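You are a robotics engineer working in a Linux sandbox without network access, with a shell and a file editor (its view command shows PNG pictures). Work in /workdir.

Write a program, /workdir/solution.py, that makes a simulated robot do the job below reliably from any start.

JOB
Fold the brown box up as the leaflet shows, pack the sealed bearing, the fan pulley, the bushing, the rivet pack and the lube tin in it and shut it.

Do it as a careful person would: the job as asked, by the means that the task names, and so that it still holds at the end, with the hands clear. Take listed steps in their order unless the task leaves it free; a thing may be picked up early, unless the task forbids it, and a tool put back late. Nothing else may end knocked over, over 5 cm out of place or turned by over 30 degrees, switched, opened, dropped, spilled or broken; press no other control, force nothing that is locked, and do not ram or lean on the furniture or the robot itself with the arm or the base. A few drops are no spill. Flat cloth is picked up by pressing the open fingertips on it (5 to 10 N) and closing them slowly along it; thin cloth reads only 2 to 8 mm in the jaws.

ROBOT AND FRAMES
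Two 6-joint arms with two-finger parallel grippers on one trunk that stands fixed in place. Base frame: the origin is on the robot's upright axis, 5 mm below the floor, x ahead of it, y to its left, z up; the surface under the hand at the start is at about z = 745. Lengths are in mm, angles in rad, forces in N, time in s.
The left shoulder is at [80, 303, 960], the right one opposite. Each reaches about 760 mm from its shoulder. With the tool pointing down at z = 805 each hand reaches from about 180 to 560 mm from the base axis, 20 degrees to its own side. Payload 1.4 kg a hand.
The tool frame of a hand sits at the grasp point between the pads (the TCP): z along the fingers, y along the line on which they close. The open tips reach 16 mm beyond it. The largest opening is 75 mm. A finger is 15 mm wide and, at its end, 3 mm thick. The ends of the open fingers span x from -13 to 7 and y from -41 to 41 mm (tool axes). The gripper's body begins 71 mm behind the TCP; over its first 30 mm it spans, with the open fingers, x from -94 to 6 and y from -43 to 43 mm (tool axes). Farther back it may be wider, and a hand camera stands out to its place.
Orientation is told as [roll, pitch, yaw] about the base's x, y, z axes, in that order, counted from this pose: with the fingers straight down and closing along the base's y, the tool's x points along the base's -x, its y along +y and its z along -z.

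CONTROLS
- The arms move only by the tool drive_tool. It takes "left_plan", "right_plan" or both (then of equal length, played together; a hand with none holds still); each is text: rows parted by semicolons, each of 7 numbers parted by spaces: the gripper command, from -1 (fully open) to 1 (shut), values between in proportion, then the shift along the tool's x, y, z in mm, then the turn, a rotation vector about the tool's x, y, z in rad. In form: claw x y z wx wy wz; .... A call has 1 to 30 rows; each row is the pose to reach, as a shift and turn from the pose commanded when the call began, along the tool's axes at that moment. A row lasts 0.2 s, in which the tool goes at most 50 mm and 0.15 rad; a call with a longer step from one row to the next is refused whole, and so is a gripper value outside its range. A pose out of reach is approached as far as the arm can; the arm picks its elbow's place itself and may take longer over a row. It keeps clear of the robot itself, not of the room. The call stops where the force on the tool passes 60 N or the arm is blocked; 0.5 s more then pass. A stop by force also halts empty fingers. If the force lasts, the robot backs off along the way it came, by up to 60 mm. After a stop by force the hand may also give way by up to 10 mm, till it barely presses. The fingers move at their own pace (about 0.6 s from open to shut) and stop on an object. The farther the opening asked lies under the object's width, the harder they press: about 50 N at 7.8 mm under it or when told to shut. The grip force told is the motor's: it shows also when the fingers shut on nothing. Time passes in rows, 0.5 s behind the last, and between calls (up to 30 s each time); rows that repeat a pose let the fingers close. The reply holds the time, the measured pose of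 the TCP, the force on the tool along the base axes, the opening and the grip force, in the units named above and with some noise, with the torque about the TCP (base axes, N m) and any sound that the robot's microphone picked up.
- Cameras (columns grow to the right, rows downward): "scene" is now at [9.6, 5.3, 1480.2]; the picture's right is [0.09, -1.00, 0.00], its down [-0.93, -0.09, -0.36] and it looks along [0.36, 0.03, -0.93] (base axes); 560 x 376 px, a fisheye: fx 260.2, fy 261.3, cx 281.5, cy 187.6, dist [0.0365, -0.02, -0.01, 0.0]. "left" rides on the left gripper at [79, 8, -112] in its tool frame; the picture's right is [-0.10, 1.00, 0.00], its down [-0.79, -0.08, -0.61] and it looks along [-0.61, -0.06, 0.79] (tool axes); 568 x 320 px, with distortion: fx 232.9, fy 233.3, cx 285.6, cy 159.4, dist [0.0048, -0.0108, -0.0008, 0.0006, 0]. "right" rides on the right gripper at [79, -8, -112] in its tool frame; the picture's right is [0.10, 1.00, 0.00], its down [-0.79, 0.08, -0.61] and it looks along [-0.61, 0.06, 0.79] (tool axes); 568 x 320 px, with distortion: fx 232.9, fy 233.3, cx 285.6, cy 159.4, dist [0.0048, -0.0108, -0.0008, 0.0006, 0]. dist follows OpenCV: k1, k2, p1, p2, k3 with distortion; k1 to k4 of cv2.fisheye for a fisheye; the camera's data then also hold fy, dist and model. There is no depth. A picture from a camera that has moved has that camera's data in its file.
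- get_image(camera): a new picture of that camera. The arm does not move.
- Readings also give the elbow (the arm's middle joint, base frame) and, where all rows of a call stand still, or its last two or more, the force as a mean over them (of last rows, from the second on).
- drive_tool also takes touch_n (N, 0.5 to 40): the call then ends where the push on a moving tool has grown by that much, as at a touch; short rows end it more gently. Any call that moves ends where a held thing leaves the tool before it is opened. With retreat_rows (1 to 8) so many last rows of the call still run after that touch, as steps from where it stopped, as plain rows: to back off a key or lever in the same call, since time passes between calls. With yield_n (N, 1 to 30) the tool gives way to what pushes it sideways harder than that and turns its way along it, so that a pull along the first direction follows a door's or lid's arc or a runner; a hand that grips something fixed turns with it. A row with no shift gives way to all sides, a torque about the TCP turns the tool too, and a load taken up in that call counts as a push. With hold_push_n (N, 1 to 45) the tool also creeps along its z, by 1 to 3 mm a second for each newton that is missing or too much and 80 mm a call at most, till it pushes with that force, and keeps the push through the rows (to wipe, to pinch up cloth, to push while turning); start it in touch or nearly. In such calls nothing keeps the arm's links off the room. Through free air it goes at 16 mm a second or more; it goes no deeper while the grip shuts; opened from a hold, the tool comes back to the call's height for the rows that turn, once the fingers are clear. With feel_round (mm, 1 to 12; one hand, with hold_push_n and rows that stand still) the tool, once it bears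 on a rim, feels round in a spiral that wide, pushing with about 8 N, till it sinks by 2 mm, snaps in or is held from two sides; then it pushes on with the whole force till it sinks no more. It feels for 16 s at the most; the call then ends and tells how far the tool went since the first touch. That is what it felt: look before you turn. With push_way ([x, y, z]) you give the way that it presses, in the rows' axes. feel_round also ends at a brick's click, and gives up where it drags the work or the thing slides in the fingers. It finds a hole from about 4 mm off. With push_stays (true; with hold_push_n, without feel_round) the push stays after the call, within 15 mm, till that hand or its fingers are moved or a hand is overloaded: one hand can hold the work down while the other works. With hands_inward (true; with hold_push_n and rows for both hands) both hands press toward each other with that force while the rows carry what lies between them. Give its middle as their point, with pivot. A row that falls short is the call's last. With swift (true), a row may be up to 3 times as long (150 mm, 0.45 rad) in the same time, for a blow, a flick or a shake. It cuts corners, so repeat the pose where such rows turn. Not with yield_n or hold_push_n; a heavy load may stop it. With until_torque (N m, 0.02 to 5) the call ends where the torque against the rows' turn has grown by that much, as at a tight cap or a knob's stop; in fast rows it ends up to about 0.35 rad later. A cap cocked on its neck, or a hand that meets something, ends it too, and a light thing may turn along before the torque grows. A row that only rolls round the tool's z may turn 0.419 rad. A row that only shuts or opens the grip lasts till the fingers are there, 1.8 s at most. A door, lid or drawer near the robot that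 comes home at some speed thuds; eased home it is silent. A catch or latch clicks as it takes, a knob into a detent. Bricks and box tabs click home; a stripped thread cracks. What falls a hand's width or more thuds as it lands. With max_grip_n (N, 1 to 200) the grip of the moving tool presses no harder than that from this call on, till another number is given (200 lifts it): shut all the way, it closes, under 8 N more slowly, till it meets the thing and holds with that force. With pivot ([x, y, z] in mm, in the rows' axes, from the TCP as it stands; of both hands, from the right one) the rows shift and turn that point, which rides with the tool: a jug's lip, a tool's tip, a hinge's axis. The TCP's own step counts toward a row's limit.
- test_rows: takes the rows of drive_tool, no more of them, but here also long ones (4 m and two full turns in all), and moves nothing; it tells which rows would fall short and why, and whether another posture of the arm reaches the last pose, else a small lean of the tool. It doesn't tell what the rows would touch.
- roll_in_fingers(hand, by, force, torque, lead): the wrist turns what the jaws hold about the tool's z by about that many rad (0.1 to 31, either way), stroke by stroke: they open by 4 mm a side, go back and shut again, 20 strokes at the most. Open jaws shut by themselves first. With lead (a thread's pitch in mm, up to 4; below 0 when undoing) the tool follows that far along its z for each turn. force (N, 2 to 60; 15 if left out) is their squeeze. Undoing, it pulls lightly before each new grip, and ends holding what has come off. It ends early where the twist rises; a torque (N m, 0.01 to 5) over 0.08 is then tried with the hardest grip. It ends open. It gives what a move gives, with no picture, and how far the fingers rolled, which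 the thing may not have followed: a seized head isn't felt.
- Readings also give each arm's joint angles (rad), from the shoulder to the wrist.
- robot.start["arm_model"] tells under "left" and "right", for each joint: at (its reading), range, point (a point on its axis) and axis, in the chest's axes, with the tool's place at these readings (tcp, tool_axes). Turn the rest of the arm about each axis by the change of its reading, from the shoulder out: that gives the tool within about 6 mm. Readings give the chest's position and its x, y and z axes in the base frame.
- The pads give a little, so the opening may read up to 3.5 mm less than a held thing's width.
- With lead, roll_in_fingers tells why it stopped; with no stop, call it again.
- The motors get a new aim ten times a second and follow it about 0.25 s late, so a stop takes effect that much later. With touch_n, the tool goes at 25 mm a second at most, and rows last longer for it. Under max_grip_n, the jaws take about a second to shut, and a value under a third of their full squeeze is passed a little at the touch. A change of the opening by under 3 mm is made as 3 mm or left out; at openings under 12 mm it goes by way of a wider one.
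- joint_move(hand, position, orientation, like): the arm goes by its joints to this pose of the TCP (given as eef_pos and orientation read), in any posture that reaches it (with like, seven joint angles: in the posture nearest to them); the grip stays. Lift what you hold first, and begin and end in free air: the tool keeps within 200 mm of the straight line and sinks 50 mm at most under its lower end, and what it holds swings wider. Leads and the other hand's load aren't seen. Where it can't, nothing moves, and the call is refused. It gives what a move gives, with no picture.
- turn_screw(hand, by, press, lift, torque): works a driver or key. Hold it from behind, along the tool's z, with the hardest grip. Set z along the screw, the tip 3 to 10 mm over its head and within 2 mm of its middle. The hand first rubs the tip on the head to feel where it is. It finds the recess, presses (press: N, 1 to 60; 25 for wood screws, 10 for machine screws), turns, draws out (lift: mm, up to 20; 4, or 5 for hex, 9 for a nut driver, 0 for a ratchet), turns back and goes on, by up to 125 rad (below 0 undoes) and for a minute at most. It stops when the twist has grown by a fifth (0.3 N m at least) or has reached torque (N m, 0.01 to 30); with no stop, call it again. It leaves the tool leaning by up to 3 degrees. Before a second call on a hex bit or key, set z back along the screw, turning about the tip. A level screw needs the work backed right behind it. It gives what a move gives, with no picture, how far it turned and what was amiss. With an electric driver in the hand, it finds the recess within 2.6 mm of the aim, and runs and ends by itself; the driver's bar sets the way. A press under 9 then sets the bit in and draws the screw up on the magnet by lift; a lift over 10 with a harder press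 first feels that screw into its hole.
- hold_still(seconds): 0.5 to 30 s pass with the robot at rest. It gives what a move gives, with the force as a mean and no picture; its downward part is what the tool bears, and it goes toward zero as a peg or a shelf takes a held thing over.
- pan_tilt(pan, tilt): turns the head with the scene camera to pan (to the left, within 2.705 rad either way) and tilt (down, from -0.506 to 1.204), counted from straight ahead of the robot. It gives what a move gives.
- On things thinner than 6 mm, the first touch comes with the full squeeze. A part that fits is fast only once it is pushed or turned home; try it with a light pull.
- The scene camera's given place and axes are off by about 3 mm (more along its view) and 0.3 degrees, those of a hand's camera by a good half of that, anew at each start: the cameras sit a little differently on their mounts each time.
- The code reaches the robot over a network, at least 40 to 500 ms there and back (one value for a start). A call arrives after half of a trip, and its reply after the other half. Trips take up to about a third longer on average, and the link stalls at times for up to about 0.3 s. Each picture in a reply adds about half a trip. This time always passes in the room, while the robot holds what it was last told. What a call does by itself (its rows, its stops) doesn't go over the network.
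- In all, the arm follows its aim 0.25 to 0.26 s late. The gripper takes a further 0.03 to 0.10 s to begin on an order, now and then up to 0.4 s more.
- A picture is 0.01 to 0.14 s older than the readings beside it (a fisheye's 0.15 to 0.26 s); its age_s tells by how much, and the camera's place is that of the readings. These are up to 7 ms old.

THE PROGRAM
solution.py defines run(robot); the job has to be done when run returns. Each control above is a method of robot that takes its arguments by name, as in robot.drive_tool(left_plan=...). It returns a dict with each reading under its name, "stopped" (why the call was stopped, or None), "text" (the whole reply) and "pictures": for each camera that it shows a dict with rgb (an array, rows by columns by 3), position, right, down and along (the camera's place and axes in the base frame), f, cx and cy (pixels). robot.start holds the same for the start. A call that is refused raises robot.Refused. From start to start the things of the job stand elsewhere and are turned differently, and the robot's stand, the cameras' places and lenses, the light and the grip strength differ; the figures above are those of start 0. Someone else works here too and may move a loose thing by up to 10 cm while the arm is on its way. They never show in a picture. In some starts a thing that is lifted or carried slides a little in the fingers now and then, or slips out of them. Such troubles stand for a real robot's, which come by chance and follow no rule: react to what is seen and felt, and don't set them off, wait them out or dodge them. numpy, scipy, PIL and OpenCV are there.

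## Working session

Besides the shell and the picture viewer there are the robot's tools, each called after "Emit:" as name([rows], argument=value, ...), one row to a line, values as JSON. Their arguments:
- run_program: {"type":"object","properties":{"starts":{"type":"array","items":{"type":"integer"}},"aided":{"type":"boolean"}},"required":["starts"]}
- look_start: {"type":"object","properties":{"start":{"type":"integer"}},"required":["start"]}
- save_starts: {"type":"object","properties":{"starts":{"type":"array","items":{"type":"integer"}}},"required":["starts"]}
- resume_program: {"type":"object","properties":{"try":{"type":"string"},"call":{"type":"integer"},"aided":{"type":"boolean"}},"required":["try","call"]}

Start 0 reads:
time: 0.0
left_eef_pos: [314.6, 346.9, 953.1]
left_orientation: [0.005, 0.031, 0.018]
left_contact_force: [0.8, -0.2, 0.3]
left_wrist_torque: [0.01, 0.01, 0.05]
left_finger_gap: 74.9
left_grip_force: 0.0
left_joint angles: [-0.154, 0.15, 0.0, 1.778, 1.244, 1.58, -0.136]
left_elbow: [118.8, 309.0, 1221.0]
right_eef_pos: [271.7, -289.2, 977.7]
right_orientation: [0.007, -0.014, 0.004]
right_contact_force: [-0.2, 0.2, -0.9]
right_wrist_torque: [-0.02, -0.02, -0.02]
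right_finger_gap: 74.9
right_grip_force: 0.0
right_joint angles: [0.038, -0.075, 0.0, 1.904, 1.297, 1.564, 0.035]
right_elbow: [60.0, -299.8, 1223.0]
chest position: [-0.1, 0.1, 959.9]
chest axes: [[1.0, 0.0, 0.0], [0.0, 1.0, 0.0], [0.0, 0.0, 1.0]]
head pan, tilt: [0.094, 1.201]
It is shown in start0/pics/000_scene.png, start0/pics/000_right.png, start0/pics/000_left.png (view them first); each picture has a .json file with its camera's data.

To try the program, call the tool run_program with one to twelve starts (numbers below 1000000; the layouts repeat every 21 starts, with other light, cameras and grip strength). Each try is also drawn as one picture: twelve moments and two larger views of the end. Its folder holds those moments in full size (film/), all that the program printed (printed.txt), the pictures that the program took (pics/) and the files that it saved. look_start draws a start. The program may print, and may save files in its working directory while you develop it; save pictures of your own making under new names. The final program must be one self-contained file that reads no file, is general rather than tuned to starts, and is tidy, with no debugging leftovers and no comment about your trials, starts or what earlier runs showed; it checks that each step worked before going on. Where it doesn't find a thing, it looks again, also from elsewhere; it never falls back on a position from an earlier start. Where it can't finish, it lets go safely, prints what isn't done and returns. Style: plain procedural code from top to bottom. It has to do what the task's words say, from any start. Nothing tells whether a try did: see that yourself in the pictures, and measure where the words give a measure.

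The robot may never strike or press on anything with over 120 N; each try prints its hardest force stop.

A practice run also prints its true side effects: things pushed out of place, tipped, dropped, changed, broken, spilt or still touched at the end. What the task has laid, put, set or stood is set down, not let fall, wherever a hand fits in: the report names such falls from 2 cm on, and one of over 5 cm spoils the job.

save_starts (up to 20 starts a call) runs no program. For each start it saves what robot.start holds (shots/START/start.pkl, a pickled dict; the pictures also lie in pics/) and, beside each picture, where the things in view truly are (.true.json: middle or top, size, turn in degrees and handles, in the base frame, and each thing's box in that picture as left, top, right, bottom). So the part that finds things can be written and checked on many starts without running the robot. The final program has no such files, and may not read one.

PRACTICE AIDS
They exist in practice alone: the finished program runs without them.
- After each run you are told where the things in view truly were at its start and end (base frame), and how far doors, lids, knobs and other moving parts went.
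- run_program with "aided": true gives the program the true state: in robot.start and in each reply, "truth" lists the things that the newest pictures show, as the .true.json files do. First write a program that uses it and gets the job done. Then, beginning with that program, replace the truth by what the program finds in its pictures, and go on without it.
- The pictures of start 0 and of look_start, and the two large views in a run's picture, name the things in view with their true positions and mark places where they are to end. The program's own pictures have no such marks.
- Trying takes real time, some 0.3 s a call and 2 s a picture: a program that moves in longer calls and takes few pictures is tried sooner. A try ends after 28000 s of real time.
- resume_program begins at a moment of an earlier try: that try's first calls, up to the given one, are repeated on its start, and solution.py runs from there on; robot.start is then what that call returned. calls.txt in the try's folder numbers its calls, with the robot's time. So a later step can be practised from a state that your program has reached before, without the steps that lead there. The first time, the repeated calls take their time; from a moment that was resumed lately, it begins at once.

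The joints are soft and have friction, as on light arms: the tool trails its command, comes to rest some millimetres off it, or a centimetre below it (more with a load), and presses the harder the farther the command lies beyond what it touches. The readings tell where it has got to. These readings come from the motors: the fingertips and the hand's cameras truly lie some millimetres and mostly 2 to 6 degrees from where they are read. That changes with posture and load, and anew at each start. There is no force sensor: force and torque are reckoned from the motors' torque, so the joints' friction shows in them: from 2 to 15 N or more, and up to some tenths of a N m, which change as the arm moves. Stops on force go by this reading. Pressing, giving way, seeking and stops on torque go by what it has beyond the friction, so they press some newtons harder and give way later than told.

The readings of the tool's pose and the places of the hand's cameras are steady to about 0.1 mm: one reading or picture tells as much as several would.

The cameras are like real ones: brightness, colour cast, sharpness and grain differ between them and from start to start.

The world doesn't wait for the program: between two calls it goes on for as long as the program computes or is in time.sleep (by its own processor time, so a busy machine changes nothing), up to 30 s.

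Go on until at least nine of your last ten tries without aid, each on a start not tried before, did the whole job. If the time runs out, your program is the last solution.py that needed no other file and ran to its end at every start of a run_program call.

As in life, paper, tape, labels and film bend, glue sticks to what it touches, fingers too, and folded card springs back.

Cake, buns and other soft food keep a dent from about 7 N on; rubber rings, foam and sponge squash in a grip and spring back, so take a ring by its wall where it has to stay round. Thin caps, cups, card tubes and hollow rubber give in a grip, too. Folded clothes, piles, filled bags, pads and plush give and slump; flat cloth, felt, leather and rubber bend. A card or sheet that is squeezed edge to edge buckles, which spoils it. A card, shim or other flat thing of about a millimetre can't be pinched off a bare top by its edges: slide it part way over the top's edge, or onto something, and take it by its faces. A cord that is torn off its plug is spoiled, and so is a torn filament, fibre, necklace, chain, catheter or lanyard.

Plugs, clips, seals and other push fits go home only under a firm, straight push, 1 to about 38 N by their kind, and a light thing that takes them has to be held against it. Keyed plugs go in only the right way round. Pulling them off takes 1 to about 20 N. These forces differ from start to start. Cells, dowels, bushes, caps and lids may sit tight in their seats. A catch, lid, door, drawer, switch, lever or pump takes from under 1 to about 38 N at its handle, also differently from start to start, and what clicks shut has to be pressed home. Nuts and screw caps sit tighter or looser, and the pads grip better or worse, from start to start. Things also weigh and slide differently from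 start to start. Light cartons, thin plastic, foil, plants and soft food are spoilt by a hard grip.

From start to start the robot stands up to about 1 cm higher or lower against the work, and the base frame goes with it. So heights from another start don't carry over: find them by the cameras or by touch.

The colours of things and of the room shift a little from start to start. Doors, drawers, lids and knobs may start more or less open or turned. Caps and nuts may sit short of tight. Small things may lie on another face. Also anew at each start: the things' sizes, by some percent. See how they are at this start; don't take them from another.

```bash
cd /workdir; ls -laR . | head -50; cat start0/pics/*.json; nproc; free -g; python3 -c "import cv2, numpy, scipy; print(cv2.__version__, numpy.__version__, scipy.__version__)"
```

```text
.:
total 16
drwxr-xr-x  4 agent agent 4096 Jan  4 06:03 .
drwxr-xr-x 22 root  root  4096 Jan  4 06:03 ..
drwxr-xr-x  2 agent agent 4096 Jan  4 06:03 pics
drwxr-xr-x  3 agent agent 4096 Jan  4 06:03 start0

./pics:
total 8
drwxr-xr-x 2 agent agent 4096 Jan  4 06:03 .
drwxr-xr-x 4 agent agent 4096 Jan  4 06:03 ..

./start0:
total 12
drwxr-xr-x 3 agent agent 4096 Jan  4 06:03 .
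drwxr-xr-x 4 agent agent 4096 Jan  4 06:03 ..
drwxr-xr-x 2 agent agent 4096 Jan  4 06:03 pics

./start0/pics:
total 932
drwxr-xr-x 2 agent agent   4096 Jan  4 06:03 .
drwxr-xr-x 3 agent agent   4096 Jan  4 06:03 ..
-rw-r--r-- 1 agent agent    276 Jan  1  1970 000_left.json
-rw-r--r-- 1 agent agent 263136 Jan  1  1970 000_left.png
-rw-r--r-- 1 agent agent    276 Jan  1  1970 000_right.json
-rw-r--r-- 1 agent agent 288263 Jan  1  1970 000_right.png
-rw-r--r-- 1 agent agent    260 Jan  1  1970 000_scene.json
-rw-r--r-- 1 agent agent 374211 Jan  1  1970 000_scene.png
{"position": [239.1, 354.5, 1066.7], "right": [0.0805, 0.9968, 0.0039], "down": [0.8074, -0.0675, 0.5862], "along": [0.5845, -0.0441, -0.8102], "f": 232.9, "cx": 285.6, "cy": 159.4, "fy": 233.3, "dist": [0.0048, -0.0108, -0.0008, 0.0006, 0], "model": "radial", "age_s": 0.093}{"position": [191.8, -298.0, 1090.1], "right": [-0.1002, 0.9949, 0.0078], "down": [0.7783, 0.0735, 0.6235], "along": [0.6198, 0.0685, -0.7818], "f": 232.9, "cx": 285.6, "cy": 159.4, "fy": 233.3, "dist": [0.0048, -0.0108, -0.0008, 0.0006, 0], "model": "radial", "age_s": 0.076}{"position": [9.6, 5.3, 1480.2], "right": [0.0934, -0.9956, 0.0], "down": [-0.928, -0.0871, -0.3624], "along": [0.3608, 0.0339, -0.932], "f": 260.2, "cx": 281.5, "cy": 187.6, "fy": 261.3, "dist": [0.0365, -0.02, -0.01, 0.0], "model": "fisheye", "age_s": 0.218}2
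               total        used        free      shared  buff/cache   available
Mem:               3           0           3           0           0           3
Swap:              0           0           0
4.12.0 2.3.5 1.16.1
```

View /workdir/start0/pics/000_scene.png

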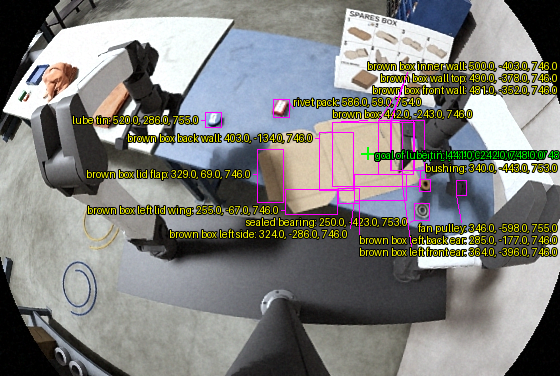

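View /workdir/start0/pics/000_right.png

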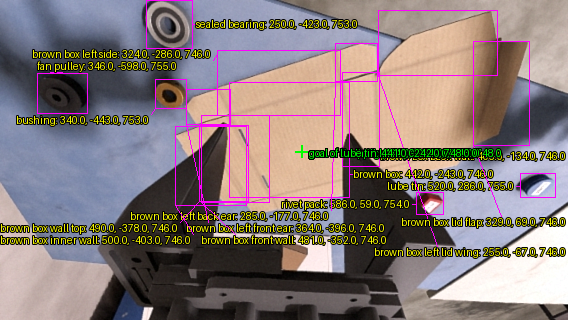

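View /workdir/start0/pics/000_left.png

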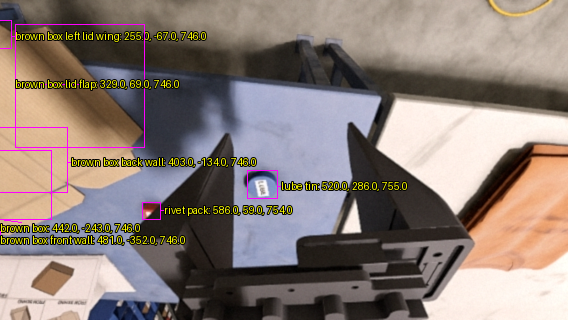

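Emit:
save_starts(starts=[0,1,2,3,4,5,6,7,8,9,10,11,12,13,14,15,16,17,18,19])

```text
shots/0: start.pkl, pics/000_scene.true.json, pics/000_right.true.json, pics/000_left.true.json
shots/1: start.pkl, pics/000_scene.true.json, pics/000_right.true.json, pics/000_left.true.json
shots/2: start.pkl, pics/000_scene.true.json, pics/000_right.true.json, pics/000_left.true.json
shots/3: start.pkl, pics/000_scene.true.json, pics/000_right.true.json, pics/000_left.true.json
shots/4: start.pkl, pics/000_scene.true.json, pics/000_right.true.json, pics/000_left.true.json
shots/5: start.pkl, pics/000_scene.true.json, pics/000_right.true.json, pics/000_left.true.json
shots/6: start.pkl, pics/000_scene.true.json, pics/000_right.true.json, pics/000_left.true.json
shots/7: start.pkl, pics/000_scene.true.json, pics/000_right.true.json, pics/000_left.true.json
shots/8: start.pkl, pics/000_scene.true.json, pics/000_right.true.json, pics/000_left.true.json
shots/9: start.pkl, pics/000_scene.true.json, pics/000_right.true.json, pics/000_left.true.json
shots/10: start.pkl, pics/000_scene.true.json, pics/000_right.true.json, pics/000_left.true.json
shots/11: start.pkl, pics/000_scene.true.json, pics/000_right.true.json, pics/000_left.true.json
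shots/12: start.pkl, pics/000_scene.true.json, pics/000_right.true.json, pics/000_left.true.json
shots/13: start.pkl, pics/000_scene.true.json, pics/000_right.true.json, pics/000_left.true.json
shots/14: start.pkl, pics/000_scene.true.json, pics/000_right.true.json, pics/000_left.true.json
shots/15: start.pkl, pics/000_scene.true.json, pics/000_right.true.json, pics/000_left.true.json
shots/16: start.pkl, pics/000_scene.true.json, pics/000_right.true.json, pics/000_left.true.json
shots/17: start.pkl, pics/000_scene.true.json, pics/000_right.true.json, pics/000_left.true.json
shots/18: start.pkl, pics/000_scene.true.json, pics/000_right.true.json, pics/000_left.true.json
shots/19: start.pkl, pics/000_scene.true.json, pics/000_right.true.json, pics/000_left.true.json
```

Emit:
save_starts(starts=[20])

```text
shots/20: start.pkl, pics/000_scene.true.json, pics/000_right.true.json, pics/000_left.true.json
```

```bash
cd /workdir; ls -R shots/0; cat shots/0/pics/000_scene.true.json; python3 -c "
import pickle
s=pickle.load(open('shots/0/start.pkl','rb'))
for k,v in s.items():
    if k=='pictures':
        for c,p in v.items(): print(c,{a:(b.shape if hasattr(b,'shape') and b.ndim>1 else b) for a,b in p.items()})
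    else: print(k,':',v)
"
```

```text
shots/0:
pics
start.pkl

shots/0/pics:
000_left.json
000_left.png
000_left.true.json
000_right.json
000_right.png
000_right.true.json
000_scene.json
000_scene.png
000_scene.true.json
{"time_s": 0.0, "things": [{"name": "brown box", "centre": [442.0, -243.0, 746.0], "size": [203.0, 183.0, 3.0], "yaw": 20.0, "tilt": 0, "foot_top_z": [745.0, 748.0], "box": [332, 122, 402, 186]}, {"name": "sealed bearing", "centre": [250.0, -423.0, 753.0], "size": [50.0, 48.0, 17.0], "yaw": 36.0, "tilt": 0, "foot_top_z": [745.0, 761.0], "box": [414, 203, 429, 220]}, {"name": "brown box inside", "top": [441.0, -242.0, 748.0], "size": [176.0, 146.0], "yaw": 20.0}, {"name": "fan pulley", "centre": [346.0, -598.0, 755.0], "size": [54.0, 51.0, 21.0], "yaw": -125.0, "tilt": 0, "foot_top_z": [745.0, 766.0], "box": [456, 180, 466, 195]}, {"name": "bushing", "centre": [340.0, -443.0, 753.0], "size": [38.0, 36.0, 17.0], "yaw": 142.0, "tilt": 0, "foot_top_z": [745.0, 762.0], "box": [419, 179, 430, 191]}, {"name": "rivet pack", "centre": [586.0, 59.0, 754.0], "size": [60.0, 39.0, 19.0], "yaw": 164.0, "tilt": 0, "foot_top_z": [745.0, 764.0], "box": [273, 99, 289, 117]}, {"name": "lube tin", "centre": [520.0, 286.0, 755.0], "size": [54.0, 54.0, 20.0], "yaw": 0.0, "tilt": 0, "foot_top_z": [745.0, 765.0], "box": [205, 112, 221, 127]}, {"name": "brown box left side", "centre": [324.0, -286.0, 746.0], "moves": "turns", "axis": [-0.34, 0.94, 0.0], "pivot": [346.0, -278.0, 746.0], "now": 0.0, "shut_open": [90.0, 0.0], "box": [354, 174, 406, 200]}, {"name": "brown box left back ear", "centre": [285.0, -177.0, 746.0], "handles": [[287.0, -155.0, 746.0]], "moves": "turns", "axis": [0.94, 0.34, 0.0], "pivot": [293.0, -203.0, 746.0], "now": 0.0, "shut_open": [90.0, 0.0], "box":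 [338, 188, 359, 203]}, {"name": "brown box left front ear", "centre": [364.0, -396.0, 746.0], "handles": [[381.0, -414.0, 746.0]], "moves": "turns", "axis": [-0.94, -0.34, 0.0], "pivot": [353.0, -369.0, 746.0], "now": -0.0, "shut_open": [90.0, 0.0], "box": [402, 170, 420, 186]}, {"name": "brown box back wall", "centre": [403.0, -134.0, 746.0], "moves": "turns", "axis": [0.94, 0.34, 0.0], "pivot": [411.0, -157.0, 746.0], "now": -0.0, "shut_open": [90.0, 0.0], "box": [319, 132, 353, 190]}, {"name": "brown box front wall", "centre": [481.0, -352.0, 746.0], "moves": "turns", "axis": [-0.94, -0.34, 0.0], "pivot": [473.0, -329.0, 746.0], "now": -0.0, "shut_open": [90.0, 0.0], "box": [378, 120, 413, 174]}, {"name": "brown box left lid wing", "centre": [255.0, -67.0, 746.0], "handles": [[239.0, -61.0, 746.0]], "moves": "turns", "axis": [-0.34, 0.94, 0.0], "pivot": [274.0, -63.0, 746.0], "now": 0.0, "shut_open": [90.0, 0.0], "box": [285, 189, 337, 214]}, {"name": "brown box wall top", "centre": [490.0, -378.0, 746.0], "moves": "turns", "axis": [-0.94, -0.34, 0.0], "pivot": [489.0, -374.0, 746.0], "now": -0.0, "shut_open": [90.0, 0.0], "box": [390, 122, 414, 170]}, {"name": "brown box inner wall", "centre": [500.0, -403.0, 746.0], "handles": [[505.0, -418.0, 746.0]], "moves": "turns", "axis": [-0.94, -0.34, 0.0], "pivot": [492.0, -381.0, 746.0], "now": 0.0, "shut_open": [90.0, 0.0], "box": [391, 120, 424, 170]}, {"name": "brown box lid flap", "centre": [329.0, 69.0, 746.0], "handles": [[325.0, 81.0, 746.0]], "moves": "turns", "axis": [0.94, 0.34, 0.0], "pivot": [336.0, 51.0, 746.0], "now": 0.0, "shut_open": [90.0, 0.0], "box": [257, 149, 283, 202]}]}stopped : None
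text : time: 0.0
left_eef_pos: [314.6, 346.9, 953.1]
left_orientation: [0.005, 0.031, 0.018]
left_contact_force: [0.8, -0.2, 0.3]
left_wrist_torque: [0.01, 0.01, 0.05]
left_finger_gap: 74.9
left_grip_force: 0.0
left_joint angles: [-0.154, 0.15, 0.0, 1.778, 1.244, 1.58, -0.136]
left_elbow: [118.8, 309.0, 1221.0]
right_eef_pos: [271.7, -289.2, 977.7]
right_orientation: [0.007, -0.014, 0.004]
right_contact_force: [-0.2, 0.2, -0.9]
right_wrist_torque: [-0.02, -0.02, -0.02]
right_finger_gap: 74.9
right_grip_force: 0.0
right_joint angles: [0.038, -0.075, 0.0, 1.904, 1.297, 1.564, 0.035]
right_elbow: [60.0, -299.8, 1223.0]
chest position: [-0.1, 0.1, 959.9]
chest axes: [[1.0, 0.0, 0.0], [0.0, 1.0, 0.0], [0.0, 0.0, 1.0]]
head pan, tilt: [0.094, 1.201]
time : 0.0
left_eef_pos : [314.6, 346.9, 953.1]
left_orientation : [0.005, 0.031, 0.018]
left_contact_force : [0.8, -0.2, 0.3]
left_wrist_torque : [0.01, 0.01, 0.05]
left_finger_gap : 74.9
left_grip_force : 0.0
left_joint angles : [-0.154, 0.15, 0.0, 1.778, 1.244, 1.58, -0.136]
left_elbow : [118.8, 309.0, 1221.0]
right_eef_pos : [271.7, -289.2, 977.7]
right_orientation : [0.007, -0.014, 0.004]
right_contact_force : [-0.2, 0.2, -0.9]
right_wrist_torque : [-0.02, -0.02, -0.02]
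right_finger_gap : 74.9
right_grip_force : 0.0
right_joint angles : [0.038, -0.075, 0.0, 1.904, 1.297, 1.564, 0.035]
right_elbow : [60.0, -299.8, 1223.0]
chest position : [-0.1, 0.1, 959.9]
chest axes : [[1.0, 0.0, 0.0], [0.0, 1.0, 0.0], [0.0, 0.0, 1.0]]
head pan, tilt : [0.094, 1.201]
scene {'position': array([   9.6,    5.3, 1480.2]), 'right': array([ 0.0934, -0.9956,  0.    ]), 'down': array([-0.928 , -0.0871, -0.3624]), 'along': array([ 0.3608,  0.0339, -0.932 ]), 'f': 260.2, 'cx': 281.5, 'cy': 187.6, 'fy': 261.3, 'dist': array([ 0.0365, -0.02  , -0.01  ,  0.    ]), 'model': 'fisheye', 'age_s': 0.218, 'rgb': (376, 560, 3)}
right {'position': array([ 191.8, -298. , 1090.1]), 'right': array([-0.1002,  0.9949,  0.0078]), 'down': array([0.7783, 0.0735, 0.6235]), 'along': array([ 0.6198,  0.0685, -0.7818]), 'f': 232.9, 'cx': 285.6, 'cy': 159.4, 'fy': 233.3, 'dist': array([ 0.0048, -0.0108, -0.0008,  0.0006,  0.    ]), 'model': 'radial', 'age_s': 0.076, 'rgb': (320, 568, 3)}
left {'position': array([ 239.1,  354.5, 1066.7]), 'right': array([0.0805, 0.9968, 0.0039]), 'down': array([ 0.8074, -0.0675,  0.5862]), 'along': array([ 0.5845, -0.0441, -0.8102]), 'f': 232.9, 'cx': 285.6, 'cy': 159.4, 'fy': 233.3, 'dist': array([ 0.0048, -0.0108, -0.0008,  0.0006,  0.    ]), 'model': 'radial', 'age_s': 0.093, 'rgb': (320, 568, 3)}
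arm_model : {'left': {'at': [-0.15341, 0.1494, 0.0, 1.77814, 1.24529, 1.5804, -0.13561], 'range': [[-2.58309, 3.01942], [-1.53589, 2.05949], [0.0, 0.0], [0.03491, 3.05433], [-1.53589, 1.53589], [0.03491, 3.10669], [-2.05949, 2.05949]], 'point': [[60.0, 300.0, -40.9], [79.8, 303.0, 0.0], [79.8, 303.0, 0.0], [118.6, 309.0, 261.1], [366.2, 347.3, 231.7], [402.9, 353.0, 156.5], [362.8, 347.1, 122.5]], 'axis': [[0.0, 0.0, -1.0], [-0.1528, 0.9883, 0.0], [0.0, 0.0, 0.0], [-0.1528, 0.9883, 0.0], [-0.1528, 0.9883, 0.0], [0.9878, 0.1527, -0.0312], [0.0323, -0.0046, 0.9995]], 'slides': [False, False, False, False, False, False, False], 'tcp': [314.6, 347.0, -7.0], 'tool_axes': [[-0.9993, -0.0176, 0.0322], [-0.0175, 0.9998, 0.0052], [-0.0323, 0.0046, -0.9995]]}, 'right': {'at': [0.03875, -0.0747, 0.0, 1.90468, 1.29748, 1.56434, 0.0356], 'range': [[-2.58309, 3.01942], [-1.53589, 2.05949], [0.0, 0.0], [0.03491, 3.05433], [-1.53589, 1.53589], [0.03491, 3.10669], [-2.05949, 2.05949]], 'point': [[60.0, -300.0, -40.9], [80.0, -299.2, 0.0], [80.0, -299.2, 0.0], [60.3, -300.0, 263.3], [312.3, -290.2, 258.5], [352.8, -288.7, 185.0], [313.9, -289.9, 149.2]], 'axis': [[0.0, 0.0, 1.0], [-0.0387, 0.9993, 0.0], [0.0, 0.0, 0.0], [-0.0387, 0.9993, 0.0], [-0.0387, 0.9993, 0.0], [-0.9992, -0.0387, -0.0141], [0.0139, 0.0069, -0.9999]], 'slides': [False, False, False, False, False, False, False], 'tcp': [271.7, -289.2, 17.6], 'tool_axes': [[-0.9999, -0.0031, -0.0139], [-0.0032, 1.0, 0.0069], [0.0139, 0.0069, -0.9999]]}}
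```

```bash
cd /workdir; mkdir -p v; python3 -c "
import cv2, numpy as np
im=cv2.imread('shots/0/pics/000_scene.png')
cv2.imwrite('v/s0.png',cv2.resize(im,None,fx=3,fy=3,interpolation=cv2.INTER_CUBIC))
ims=[cv2.imread(f'shots/{i}/pics/000_scene.png') for i in range(21)]
for k in range(0,21,9):
    g=ims[k:k+9]
    while len(g)<9: g.append(np.zeros_like(ims[0]))
    cv2.imwrite(f'v/all{k}.png',np.vstack([np.hstack(g[j*3:j*3+3]) for j in range(3)]))
"
```

```text
(no output)
```

View /workdir/v/s0.png

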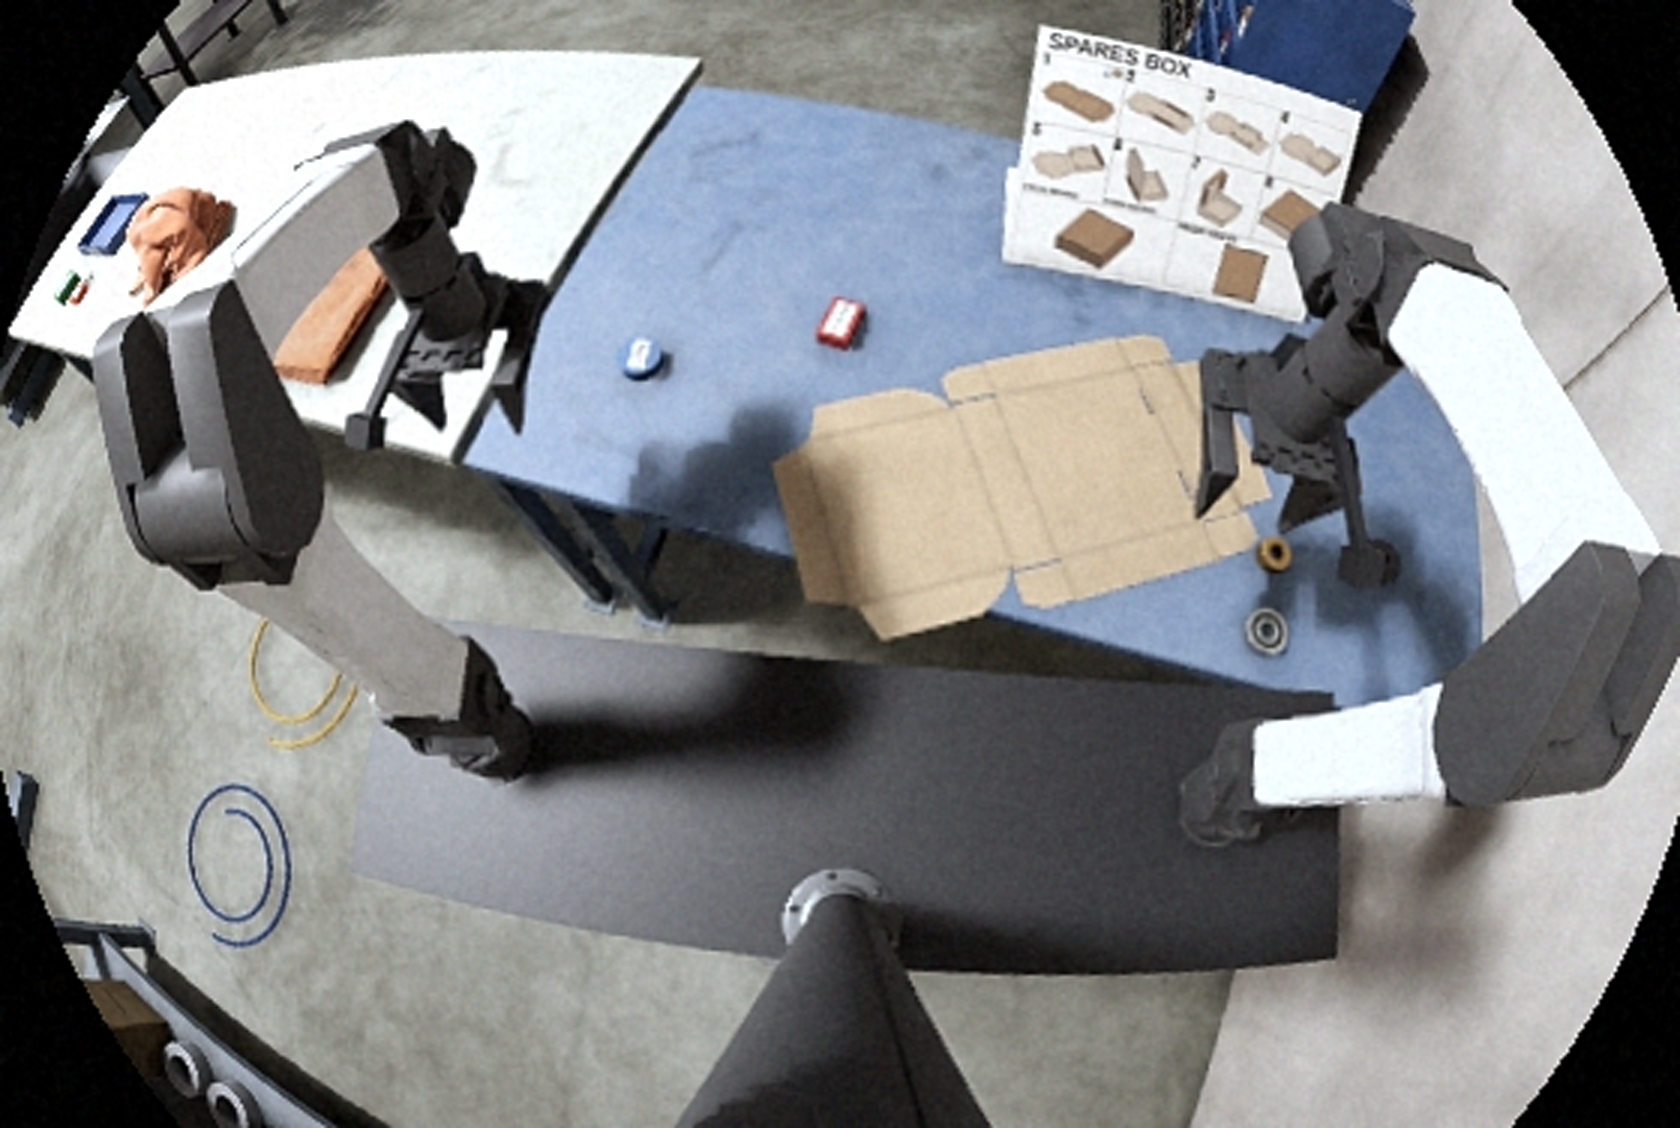

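View /workdir/v/all0.png

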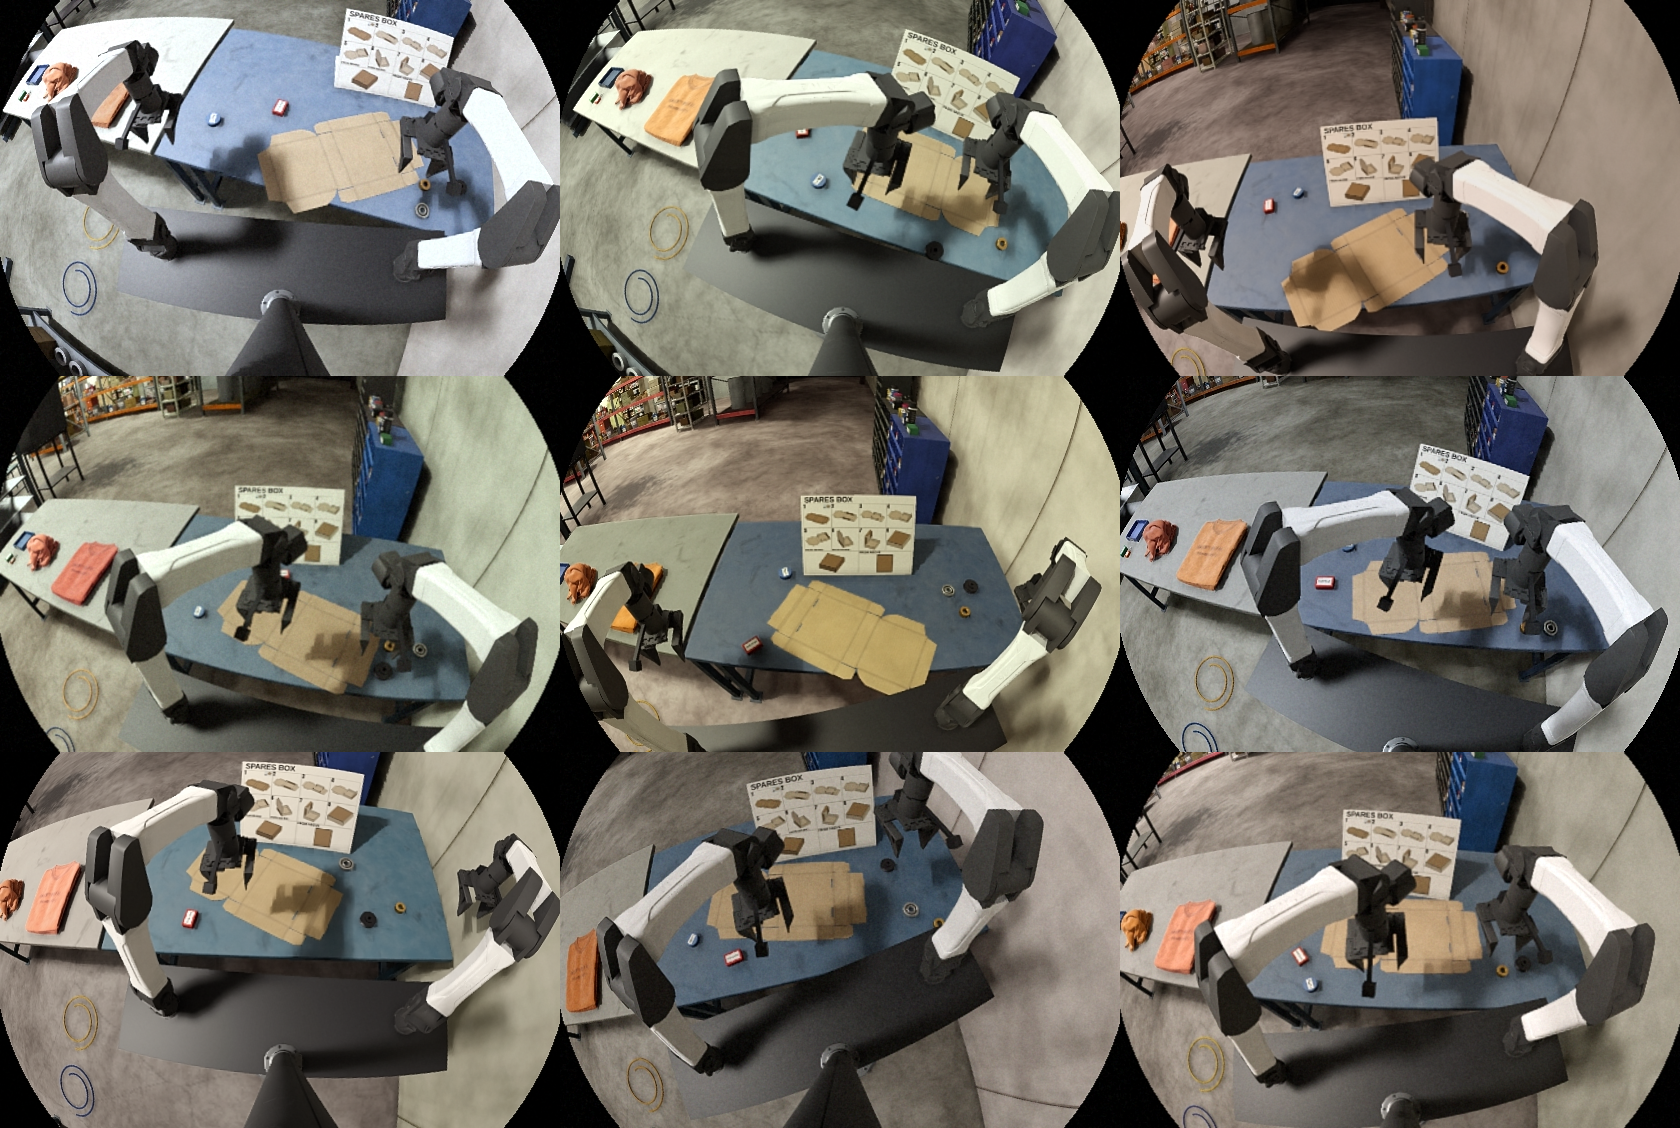

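View /workdir/v/all9.png

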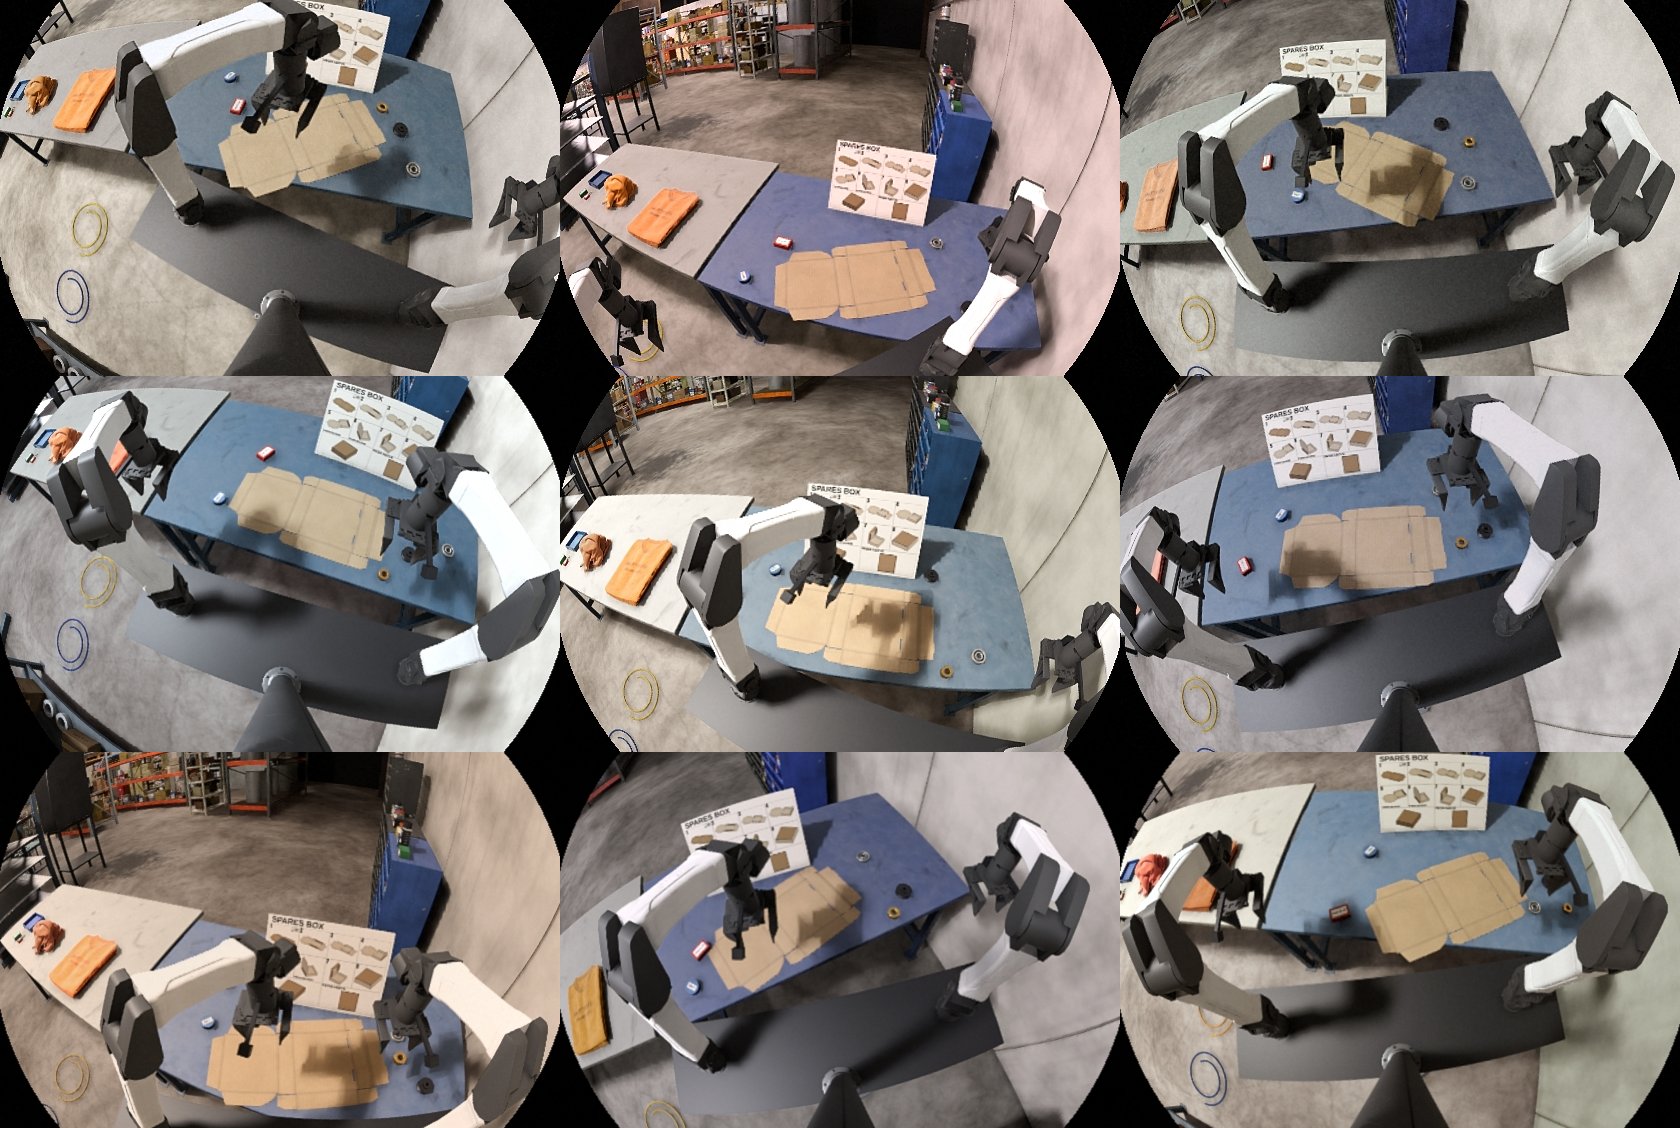

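```bash
cd /workdir; cat > tab.py <<'E'
import json,glob,numpy as np
for i in range(21):
    T={}
    for c in ('scene','left','right'):
        for t in json.load(open(f'shots/{i}/pics/000_{c}.true.json'))['things']:
            T.setdefault(t['name'],t)
    b=T.get('brown box')
    print(i,'box',b and (b['centre'],b['size'],b['yaw']), 'inside',T.get('brown box inside',{}).get('size'))
    print('    ',[(n,T[n]['centre'],T[n]['size'],T[n]['yaw'],T[n]['tilt']) for n in T if not n.startswith('brown')])
E
python3 tab.py; python3 - <<'E'
import json
names=set()
for i in range(21):
    for c in ('scene','left','right'):
        for t in json.load(open(f'/workdir/shots/{i}/pics/000_{c}.true.json'))['things']:
            names.add(t['name'])
print(sorted(names))
E
```

```text
0 box ([442.0, -243.0, 746.0], [203.0, 183.0, 3.0], 20.0) inside [176.0, 146.0]
     [('sealed bearing', [250.0, -423.0, 753.0], [50.0, 48.0, 17.0], 36.0, 0), ('fan pulley', [346.0, -598.0, 755.0], [54.0, 51.0, 21.0], -125.0, 0), ('bushing', [340.0, -443.0, 753.0], [38.0, 36.0, 17.0], 142.0, 0), ('rivet pack', [586.0, 59.0, 754.0], [60.0, 39.0, 19.0], 164.0, 0), ('lube tin', [520.0, 286.0, 755.0], [54.0, 54.0, 20.0], 0.0, 0)]
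1 box ([468.0, -57.0, 733.0], [203.0, 183.0, 3.0], 175.0) inside [176.0, 146.0]
     [('sealed bearing', [652.0, -416.0, 740.0], [49.0, 47.0, 15.0], 12.0, 0), ('fan pulley', [220.0, -195.0, 743.0], [56.0, 53.0, 21.0], -76.0, 0), ('bushing', [302.0, -420.0, 740.0], [39.0, 37.0, 16.0], 161.0, 0), ('rivet pack', [491.0, 331.0, 743.0], [66.0, 42.0, 22.0], -155.0, 0), ('lube tin', [322.0, 203.0, 742.0], [48.0, 48.0, 21.0], -17.0, 0)]
2 box ([445.0, 58.0, 748.0], [203.0, 183.0, 3.0], 33.0) inside [176.0, 146.0]
     [('sealed bearing', [600.0, -205.0, 755.0], [55.0, 52.0, 17.0], -58.0, 0), ('fan pulley', [757.0, -239.0, 757.0], [58.0, 55.0, 21.0], -114.0, 0), ('bushing', [387.0, -320.0, 755.0], [40.0, 38.0, 17.0], 138.0, 0), ('rivet pack', [629.0, 542.0, 757.0], [60.0, 38.0, 22.0], -161.0, 0), ('lube tin', [702.0, 433.0, 757.0], [49.0, 49.0, 22.0], 161.0, 0)]
3 box ([429.0, 8.0, 743.0], [203.0, 183.0, 3.0], -15.0) inside [176.0, 146.0]
     [('sealed bearing', [442.0, -344.0, 750.0], [51.0, 48.0, 16.0], 105.0, 0), ('fan pulley', [350.0, -216.0, 753.0], [59.0, 56.0, 22.0], 54.0, 0), ('bushing', [439.0, -233.0, 751.0], [36.0, 34.0, 18.0], -102.0, 0), ('rivet pack', [650.0, 190.0, 753.0], [60.0, 39.0, 23.0], 104.0, 0), ('lube tin', [411.0, 428.0, 751.0], [47.0, 47.0, 19.0], -175.0, 0)]
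4 box ([460.0, -89.0, 745.0], [203.0, 183.0, 3.0], 140.0) inside [176.0, 146.0]
     [('sealed bearing', [485.0, -550.0, 752.0], [50.0, 48.0, 17.0], -163.0, 0), ('fan pulley', [478.0, -659.0, 755.0], [60.0, 57.0, 22.0], 87.0, 0), ('bushing', [379.0, -568.0, 752.0], [40.0, 38.0, 18.0], 168.0, 0), ('rivet pack', [430.0, 173.0, 754.0], [59.0, 38.0, 21.0], -62.0, 0), ('lube tin', [714.0, 34.0, 753.0], [53.0, 53.0, 19.0], 6.0, 0)]
5 box ([488.0, -5.0, 742.0], [203.0, 183.0, 3.0], 25.0) inside [176.0, 146.0]
     [('sealed bearing', [440.0, -351.0, 749.0], [53.0, 51.0, 16.0], 67.0, 0), ('fan pulley', [611.0, -279.0, 752.0], [59.0, 56.0, 23.0], -5.0, 0), ('bushing', [417.0, -261.0, 749.0], [40.0, 38.0, 17.0], 170.0, 0), ('rivet pack', [348.0, 424.0, 752.0], [64.0, 41.0, 22.0], -70.0, 0), ('lube tin', [521.0, 423.0, 750.0], [52.0, 52.0, 19.0], -58.0, 0)]
6 box ([477.0, 45.0, 733.0], [203.0, 183.0, 3.0], -24.0) inside [176.0, 146.0]
     [('sealed bearing', [610.0, -186.0, 740.0], [55.0, 52.0, 17.0], -79.0, 0), ('fan pulley', [392.0, -250.0, 742.0], [55.0, 52.0, 21.0], 65.0, 0), ('bushing', [447.0, -372.0, 740.0], [37.0, 35.0, 17.0], 111.0, 0), ('rivet pack', [353.0, 332.0, 743.0], [59.0, 38.0, 23.0], 172.0, 0), ('lube tin', [381.0, 547.0, 742.0], [52.0, 52.0, 21.0], 67.0, 0)]
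7 box ([455.0, -88.0, 734.0], [203.0, 183.0, 3.0], -21.0) inside [176.0, 146.0]
     [('sealed bearing', [279.0, -386.0, 741.0], [51.0, 49.0, 16.0], 58.0, 0), ('fan pulley', [470.0, -399.0, 743.0], [53.0, 50.0, 22.0], 59.0, 0), ('bushing', [198.0, -451.0, 741.0], [37.0, 36.0, 16.0], 135.0, 0), ('rivet pack', [345.0, 198.0, 743.0], [57.0, 37.0, 21.0], 91.0, 0), ('lube tin', [466.0, 329.0, 742.0], [49.0, 49.0, 20.0], 138.0, 0)]
8 box ([485.0, -149.0, 738.0], [203.0, 183.0, 3.0], -8.0) inside [176.0, 146.0]
     [('sealed bearing', [476.0, -514.0, 744.0], [51.0, 49.0, 15.0], -104.0, 0), ('fan pulley', [318.0, -463.0, 748.0], [56.0, 53.0, 24.0], 104.0, 0), ('bushing', [304.0, -377.0, 746.0], [38.0, 36.0, 18.0], -2.0, 0), ('rivet pack', [443.0, 282.0, 746.0], [60.0, 39.0, 19.0], -147.0, 0), ('lube tin', [337.0, 239.0, 747.0], [49.0, 49.0, 21.0], 17.0, 0)]
9 box ([502.0, 87.0, 748.0], [203.0, 183.0, 3.0], 45.0) inside [176.0, 146.0]
     [('sealed bearing', [503.0, -233.0, 754.0], [52.0, 50.0, 15.0], -28.0, 0), ('fan pulley', [640.0, -154.0, 758.0], [55.0, 52.0, 22.0], -83.0, 0), ('bushing', [702.0, -66.0, 756.0], [40.0, 38.0, 18.0], 120.0, 0), ('rivet pack', [473.0, 408.0, 757.0], [60.0, 38.0, 19.0], 7.0, 0), ('lube tin', [591.0, 513.0, 757.0], [52.0, 52.0, 19.0], -16.0, 0)]
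10 box ([436.0, -360.0, 749.0], [203.0, 183.0, 3.0], -17.0) inside [176.0, 146.0]
     [('sealed bearing', [453.0, -648.0, 755.0], [53.0, 50.0, 15.0], 94.0, 0), ('fan pulley', [167.0, -566.0, 759.0], [54.0, 51.0, 23.0], 131.0, 0), ('bushing', [132.0, -488.0, 756.0], [40.0, 38.0, 17.0], -67.0, 0), ('rivet pack', [706.0, -101.0, 758.0], [63.0, 41.0, 22.0], 49.0, 0), ('lube tin', [604.0, 75.0, 758.0], [47.0, 47.0, 21.0], 180.0, 0)]
11 box ([486.0, 2.0, 733.0], [203.0, 183.0, 3.0], -29.0) inside [176.0, 146.0]
     [('sealed bearing', [430.0, -250.0, 740.0], [50.0, 48.0, 17.0], 78.0, 0), ('fan pulley', [700.0, -197.0, 742.0], [58.0, 55.0, 21.0], -52.0, 0), ('bushing', [605.0, -289.0, 741.0], [41.0, 39.0, 18.0], -5.0, 0), ('rivet pack', [562.0, 475.0, 741.0], [60.0, 39.0, 19.0], 5.0, 0), ('lube tin', [412.0, 323.0, 742.0], [48.0, 48.0, 21.0], 74.0, 0)]
12 box ([493.0, -16.0, 743.0], [203.0, 183.0, 3.0], -3.0) inside [176.0, 146.0]
     [('sealed bearing', [505.0, -449.0, 749.0], [51.0, 49.0, 16.0], 55.0, 0), ('fan pulley', [439.0, -295.0, 751.0], [53.0, 50.0, 20.0], -106.0, 0), ('bushing', [341.0, -214.0, 750.0], [36.0, 34.0, 18.0], -82.0, 0), ('rivet pack', [702.0, 296.0, 752.0], [65.0, 42.0, 21.0], -25.0, 0), ('lube tin', [451.0, 383.0, 751.0], [51.0, 51.0, 19.0], 164.0, 0)]
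13 box ([424.0, 81.0, 747.0], [203.0, 183.0, 3.0], 13.0) inside [176.0, 146.0]
     [('sealed bearing', [429.0, -274.0, 754.0], [51.0, 48.0, 16.0], 116.0, 0), ('fan pulley', [691.0, -50.0, 756.0], [54.0, 51.0, 21.0], -35.0, 0), ('bushing', [345.0, -177.0, 755.0], [36.0, 34.0, 18.0], 152.0, 0), ('rivet pack', [336.0, 585.0, 757.0], [58.0, 37.0, 23.0], 56.0, 0), ('lube tin', [485.0, 499.0, 756.0], [48.0, 48.0, 21.0], 153.0, 0)]
14 box ([414.0, -57.0, 746.0], [203.0, 183.0, 3.0], -10.0) inside [176.0, 146.0]
     [('sealed bearing', [583.0, -299.0, 753.0], [52.0, 50.0, 17.0], 73.0, 0), ('fan pulley', [381.0, -401.0, 757.0], [53.0, 50.0, 24.0], 43.0, 0), ('bushing', [356.0, -303.0, 753.0], [38.0, 36.0, 16.0], 131.0, 0), ('rivet pack', [449.0, 434.0, 756.0], [61.0, 39.0, 22.0], -156.0, 0), ('lube tin', [623.0, 288.0, 756.0], [53.0, 53.0, 21.0], 139.0, 0)]
15 box ([367.0, -94.0, 750.0], [203.0, 183.0, 3.0], 7.0) inside [176.0, 146.0]
     [('sealed bearing', [460.0, -346.0, 756.0], [50.0, 48.0, 15.0], -154.0, 0), ('fan pulley', [272.0, -416.0, 760.0], [54.0, 51.0, 23.0], -136.0, 0), ('bushing', [373.0, -340.0, 757.0], [41.0, 39.0, 18.0], -68.0, 0), ('rivet pack', [647.0, 275.0, 759.0], [61.0, 39.0, 23.0], 47.0, 0), ('lube tin', [457.0, 294.0, 758.0], [48.0, 48.0, 20.0], 128.0, 0)]
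16 box ([512.0, 13.0, 734.0], [203.0, 183.0, 3.0], 27.0) inside [176.0, 146.0]
     [('sealed bearing', [700.0, -257.0, 741.0], [50.0, 47.0, 16.0], -170.0, 0), ('fan pulley', [507.0, -357.0, 745.0], [60.0, 57.0, 24.0], -145.0, 0), ('bushing', [426.0, -291.0, 741.0], [41.0, 39.0, 16.0], -45.0, 0), ('rivet pack', [436.0, 385.0, 744.0], [65.0, 42.0, 22.0], -50.0, 0), ('lube tin', [309.0, 417.0, 742.0], [52.0, 52.0, 19.0], 56.0, 0)]
17 box ([438.0, -299.0, 742.0], [203.0, 183.0, 3.0], 16.0) inside [176.0, 146.0]
     [('sealed bearing', [358.0, -518.0, 748.0], [48.0, 46.0, 16.0], 143.0, 0), ('fan pulley', [462.0, -628.0, 751.0], [58.0, 55.0, 22.0], -119.0, 0), ('bushing', [344.0, -665.0, 748.0], [38.0, 36.0, 16.0], 103.0, 0), ('rivet pack', [411.0, 143.0, 751.0], [64.0, 41.0, 21.0], -78.0, 0), ('lube tin', [651.0, 29.0, 751.0], [52.0, 52.0, 21.0], -42.0, 0)]
18 box ([380.0, -100.0, 742.0], [203.0, 183.0, 3.0], 5.0) inside [176.0, 146.0]
     [('sealed bearing', [631.0, -260.0, 748.0], [52.0, 50.0, 15.0], 115.0, 0), ('fan pulley', [410.0, -363.0, 751.0], [56.0, 54.0, 21.0], 34.0, 0), ('bushing', [295.0, -346.0, 749.0], [37.0, 36.0, 17.0], -121.0, 0), ('rivet pack', [462.0, 314.0, 750.0], [64.0, 41.0, 20.0], -128.0, 0), ('lube tin', [443.0, 445.0, 750.0], [48.0, 48.0, 20.0], -180.0, 0)]
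19 box ([439.0, -212.0, 748.0], [203.0, 183.0, 3.0], -27.0) inside [176.0, 146.0]
     [('sealed bearing', [541.0, -434.0, 754.0], [49.0, 46.0, 15.0], -27.0, 0), ('fan pulley', [380.0, -564.0, 758.0], [59.0, 56.0, 23.0], 79.0, 0), ('bushing', [521.0, -621.0, 755.0], [39.0, 37.0, 16.0], -33.0, 0), ('rivet pack', [758.0, 159.0, 757.0], [63.0, 41.0, 21.0], -114.0, 0), ('lube tin', [446.0, 171.0, 757.0], [50.0, 50.0, 20.0], -123.0, 0)]
20 box ([446.0, -77.0, 733.0], [203.0, 183.0, 3.0], -16.0) inside [176.0, 146.0]
     [('sealed bearing', [590.0, -348.0, 739.0], [56.0, 53.0, 15.0], 0.0, 0), ('fan pulley', [488.0, -402.0, 741.0], [58.0, 56.0, 20.0], 29.0, 0), ('bushing', [575.0, -461.0, 739.0], [36.0, 34.0, 16.0], 166.0, 0), ('rivet pack', [637.0, 283.0, 742.0], [63.0, 41.0, 22.0], -73.0, 0), ('lube tin', [743.0, 182.0, 741.0], [47.0, 47.0, 19.0], -9.0, 0)]
['brown box', 'brown box back wall', 'brown box front wall', 'brown box inner wall', 'brown box inside', 'brown box left back ear', 'brown box left front ear', 'brown box left lid wing', 'brown box left side', 'brown box lid', 'brown box lid flap', 'brown box right back ear', 'brown box right front ear', 'brown box right lid wing', 'brown box right side', 'brown box wall top', 'bushing', 'fan pulley', 'lube tin', 'rivet pack', 'sealed bearing']
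```

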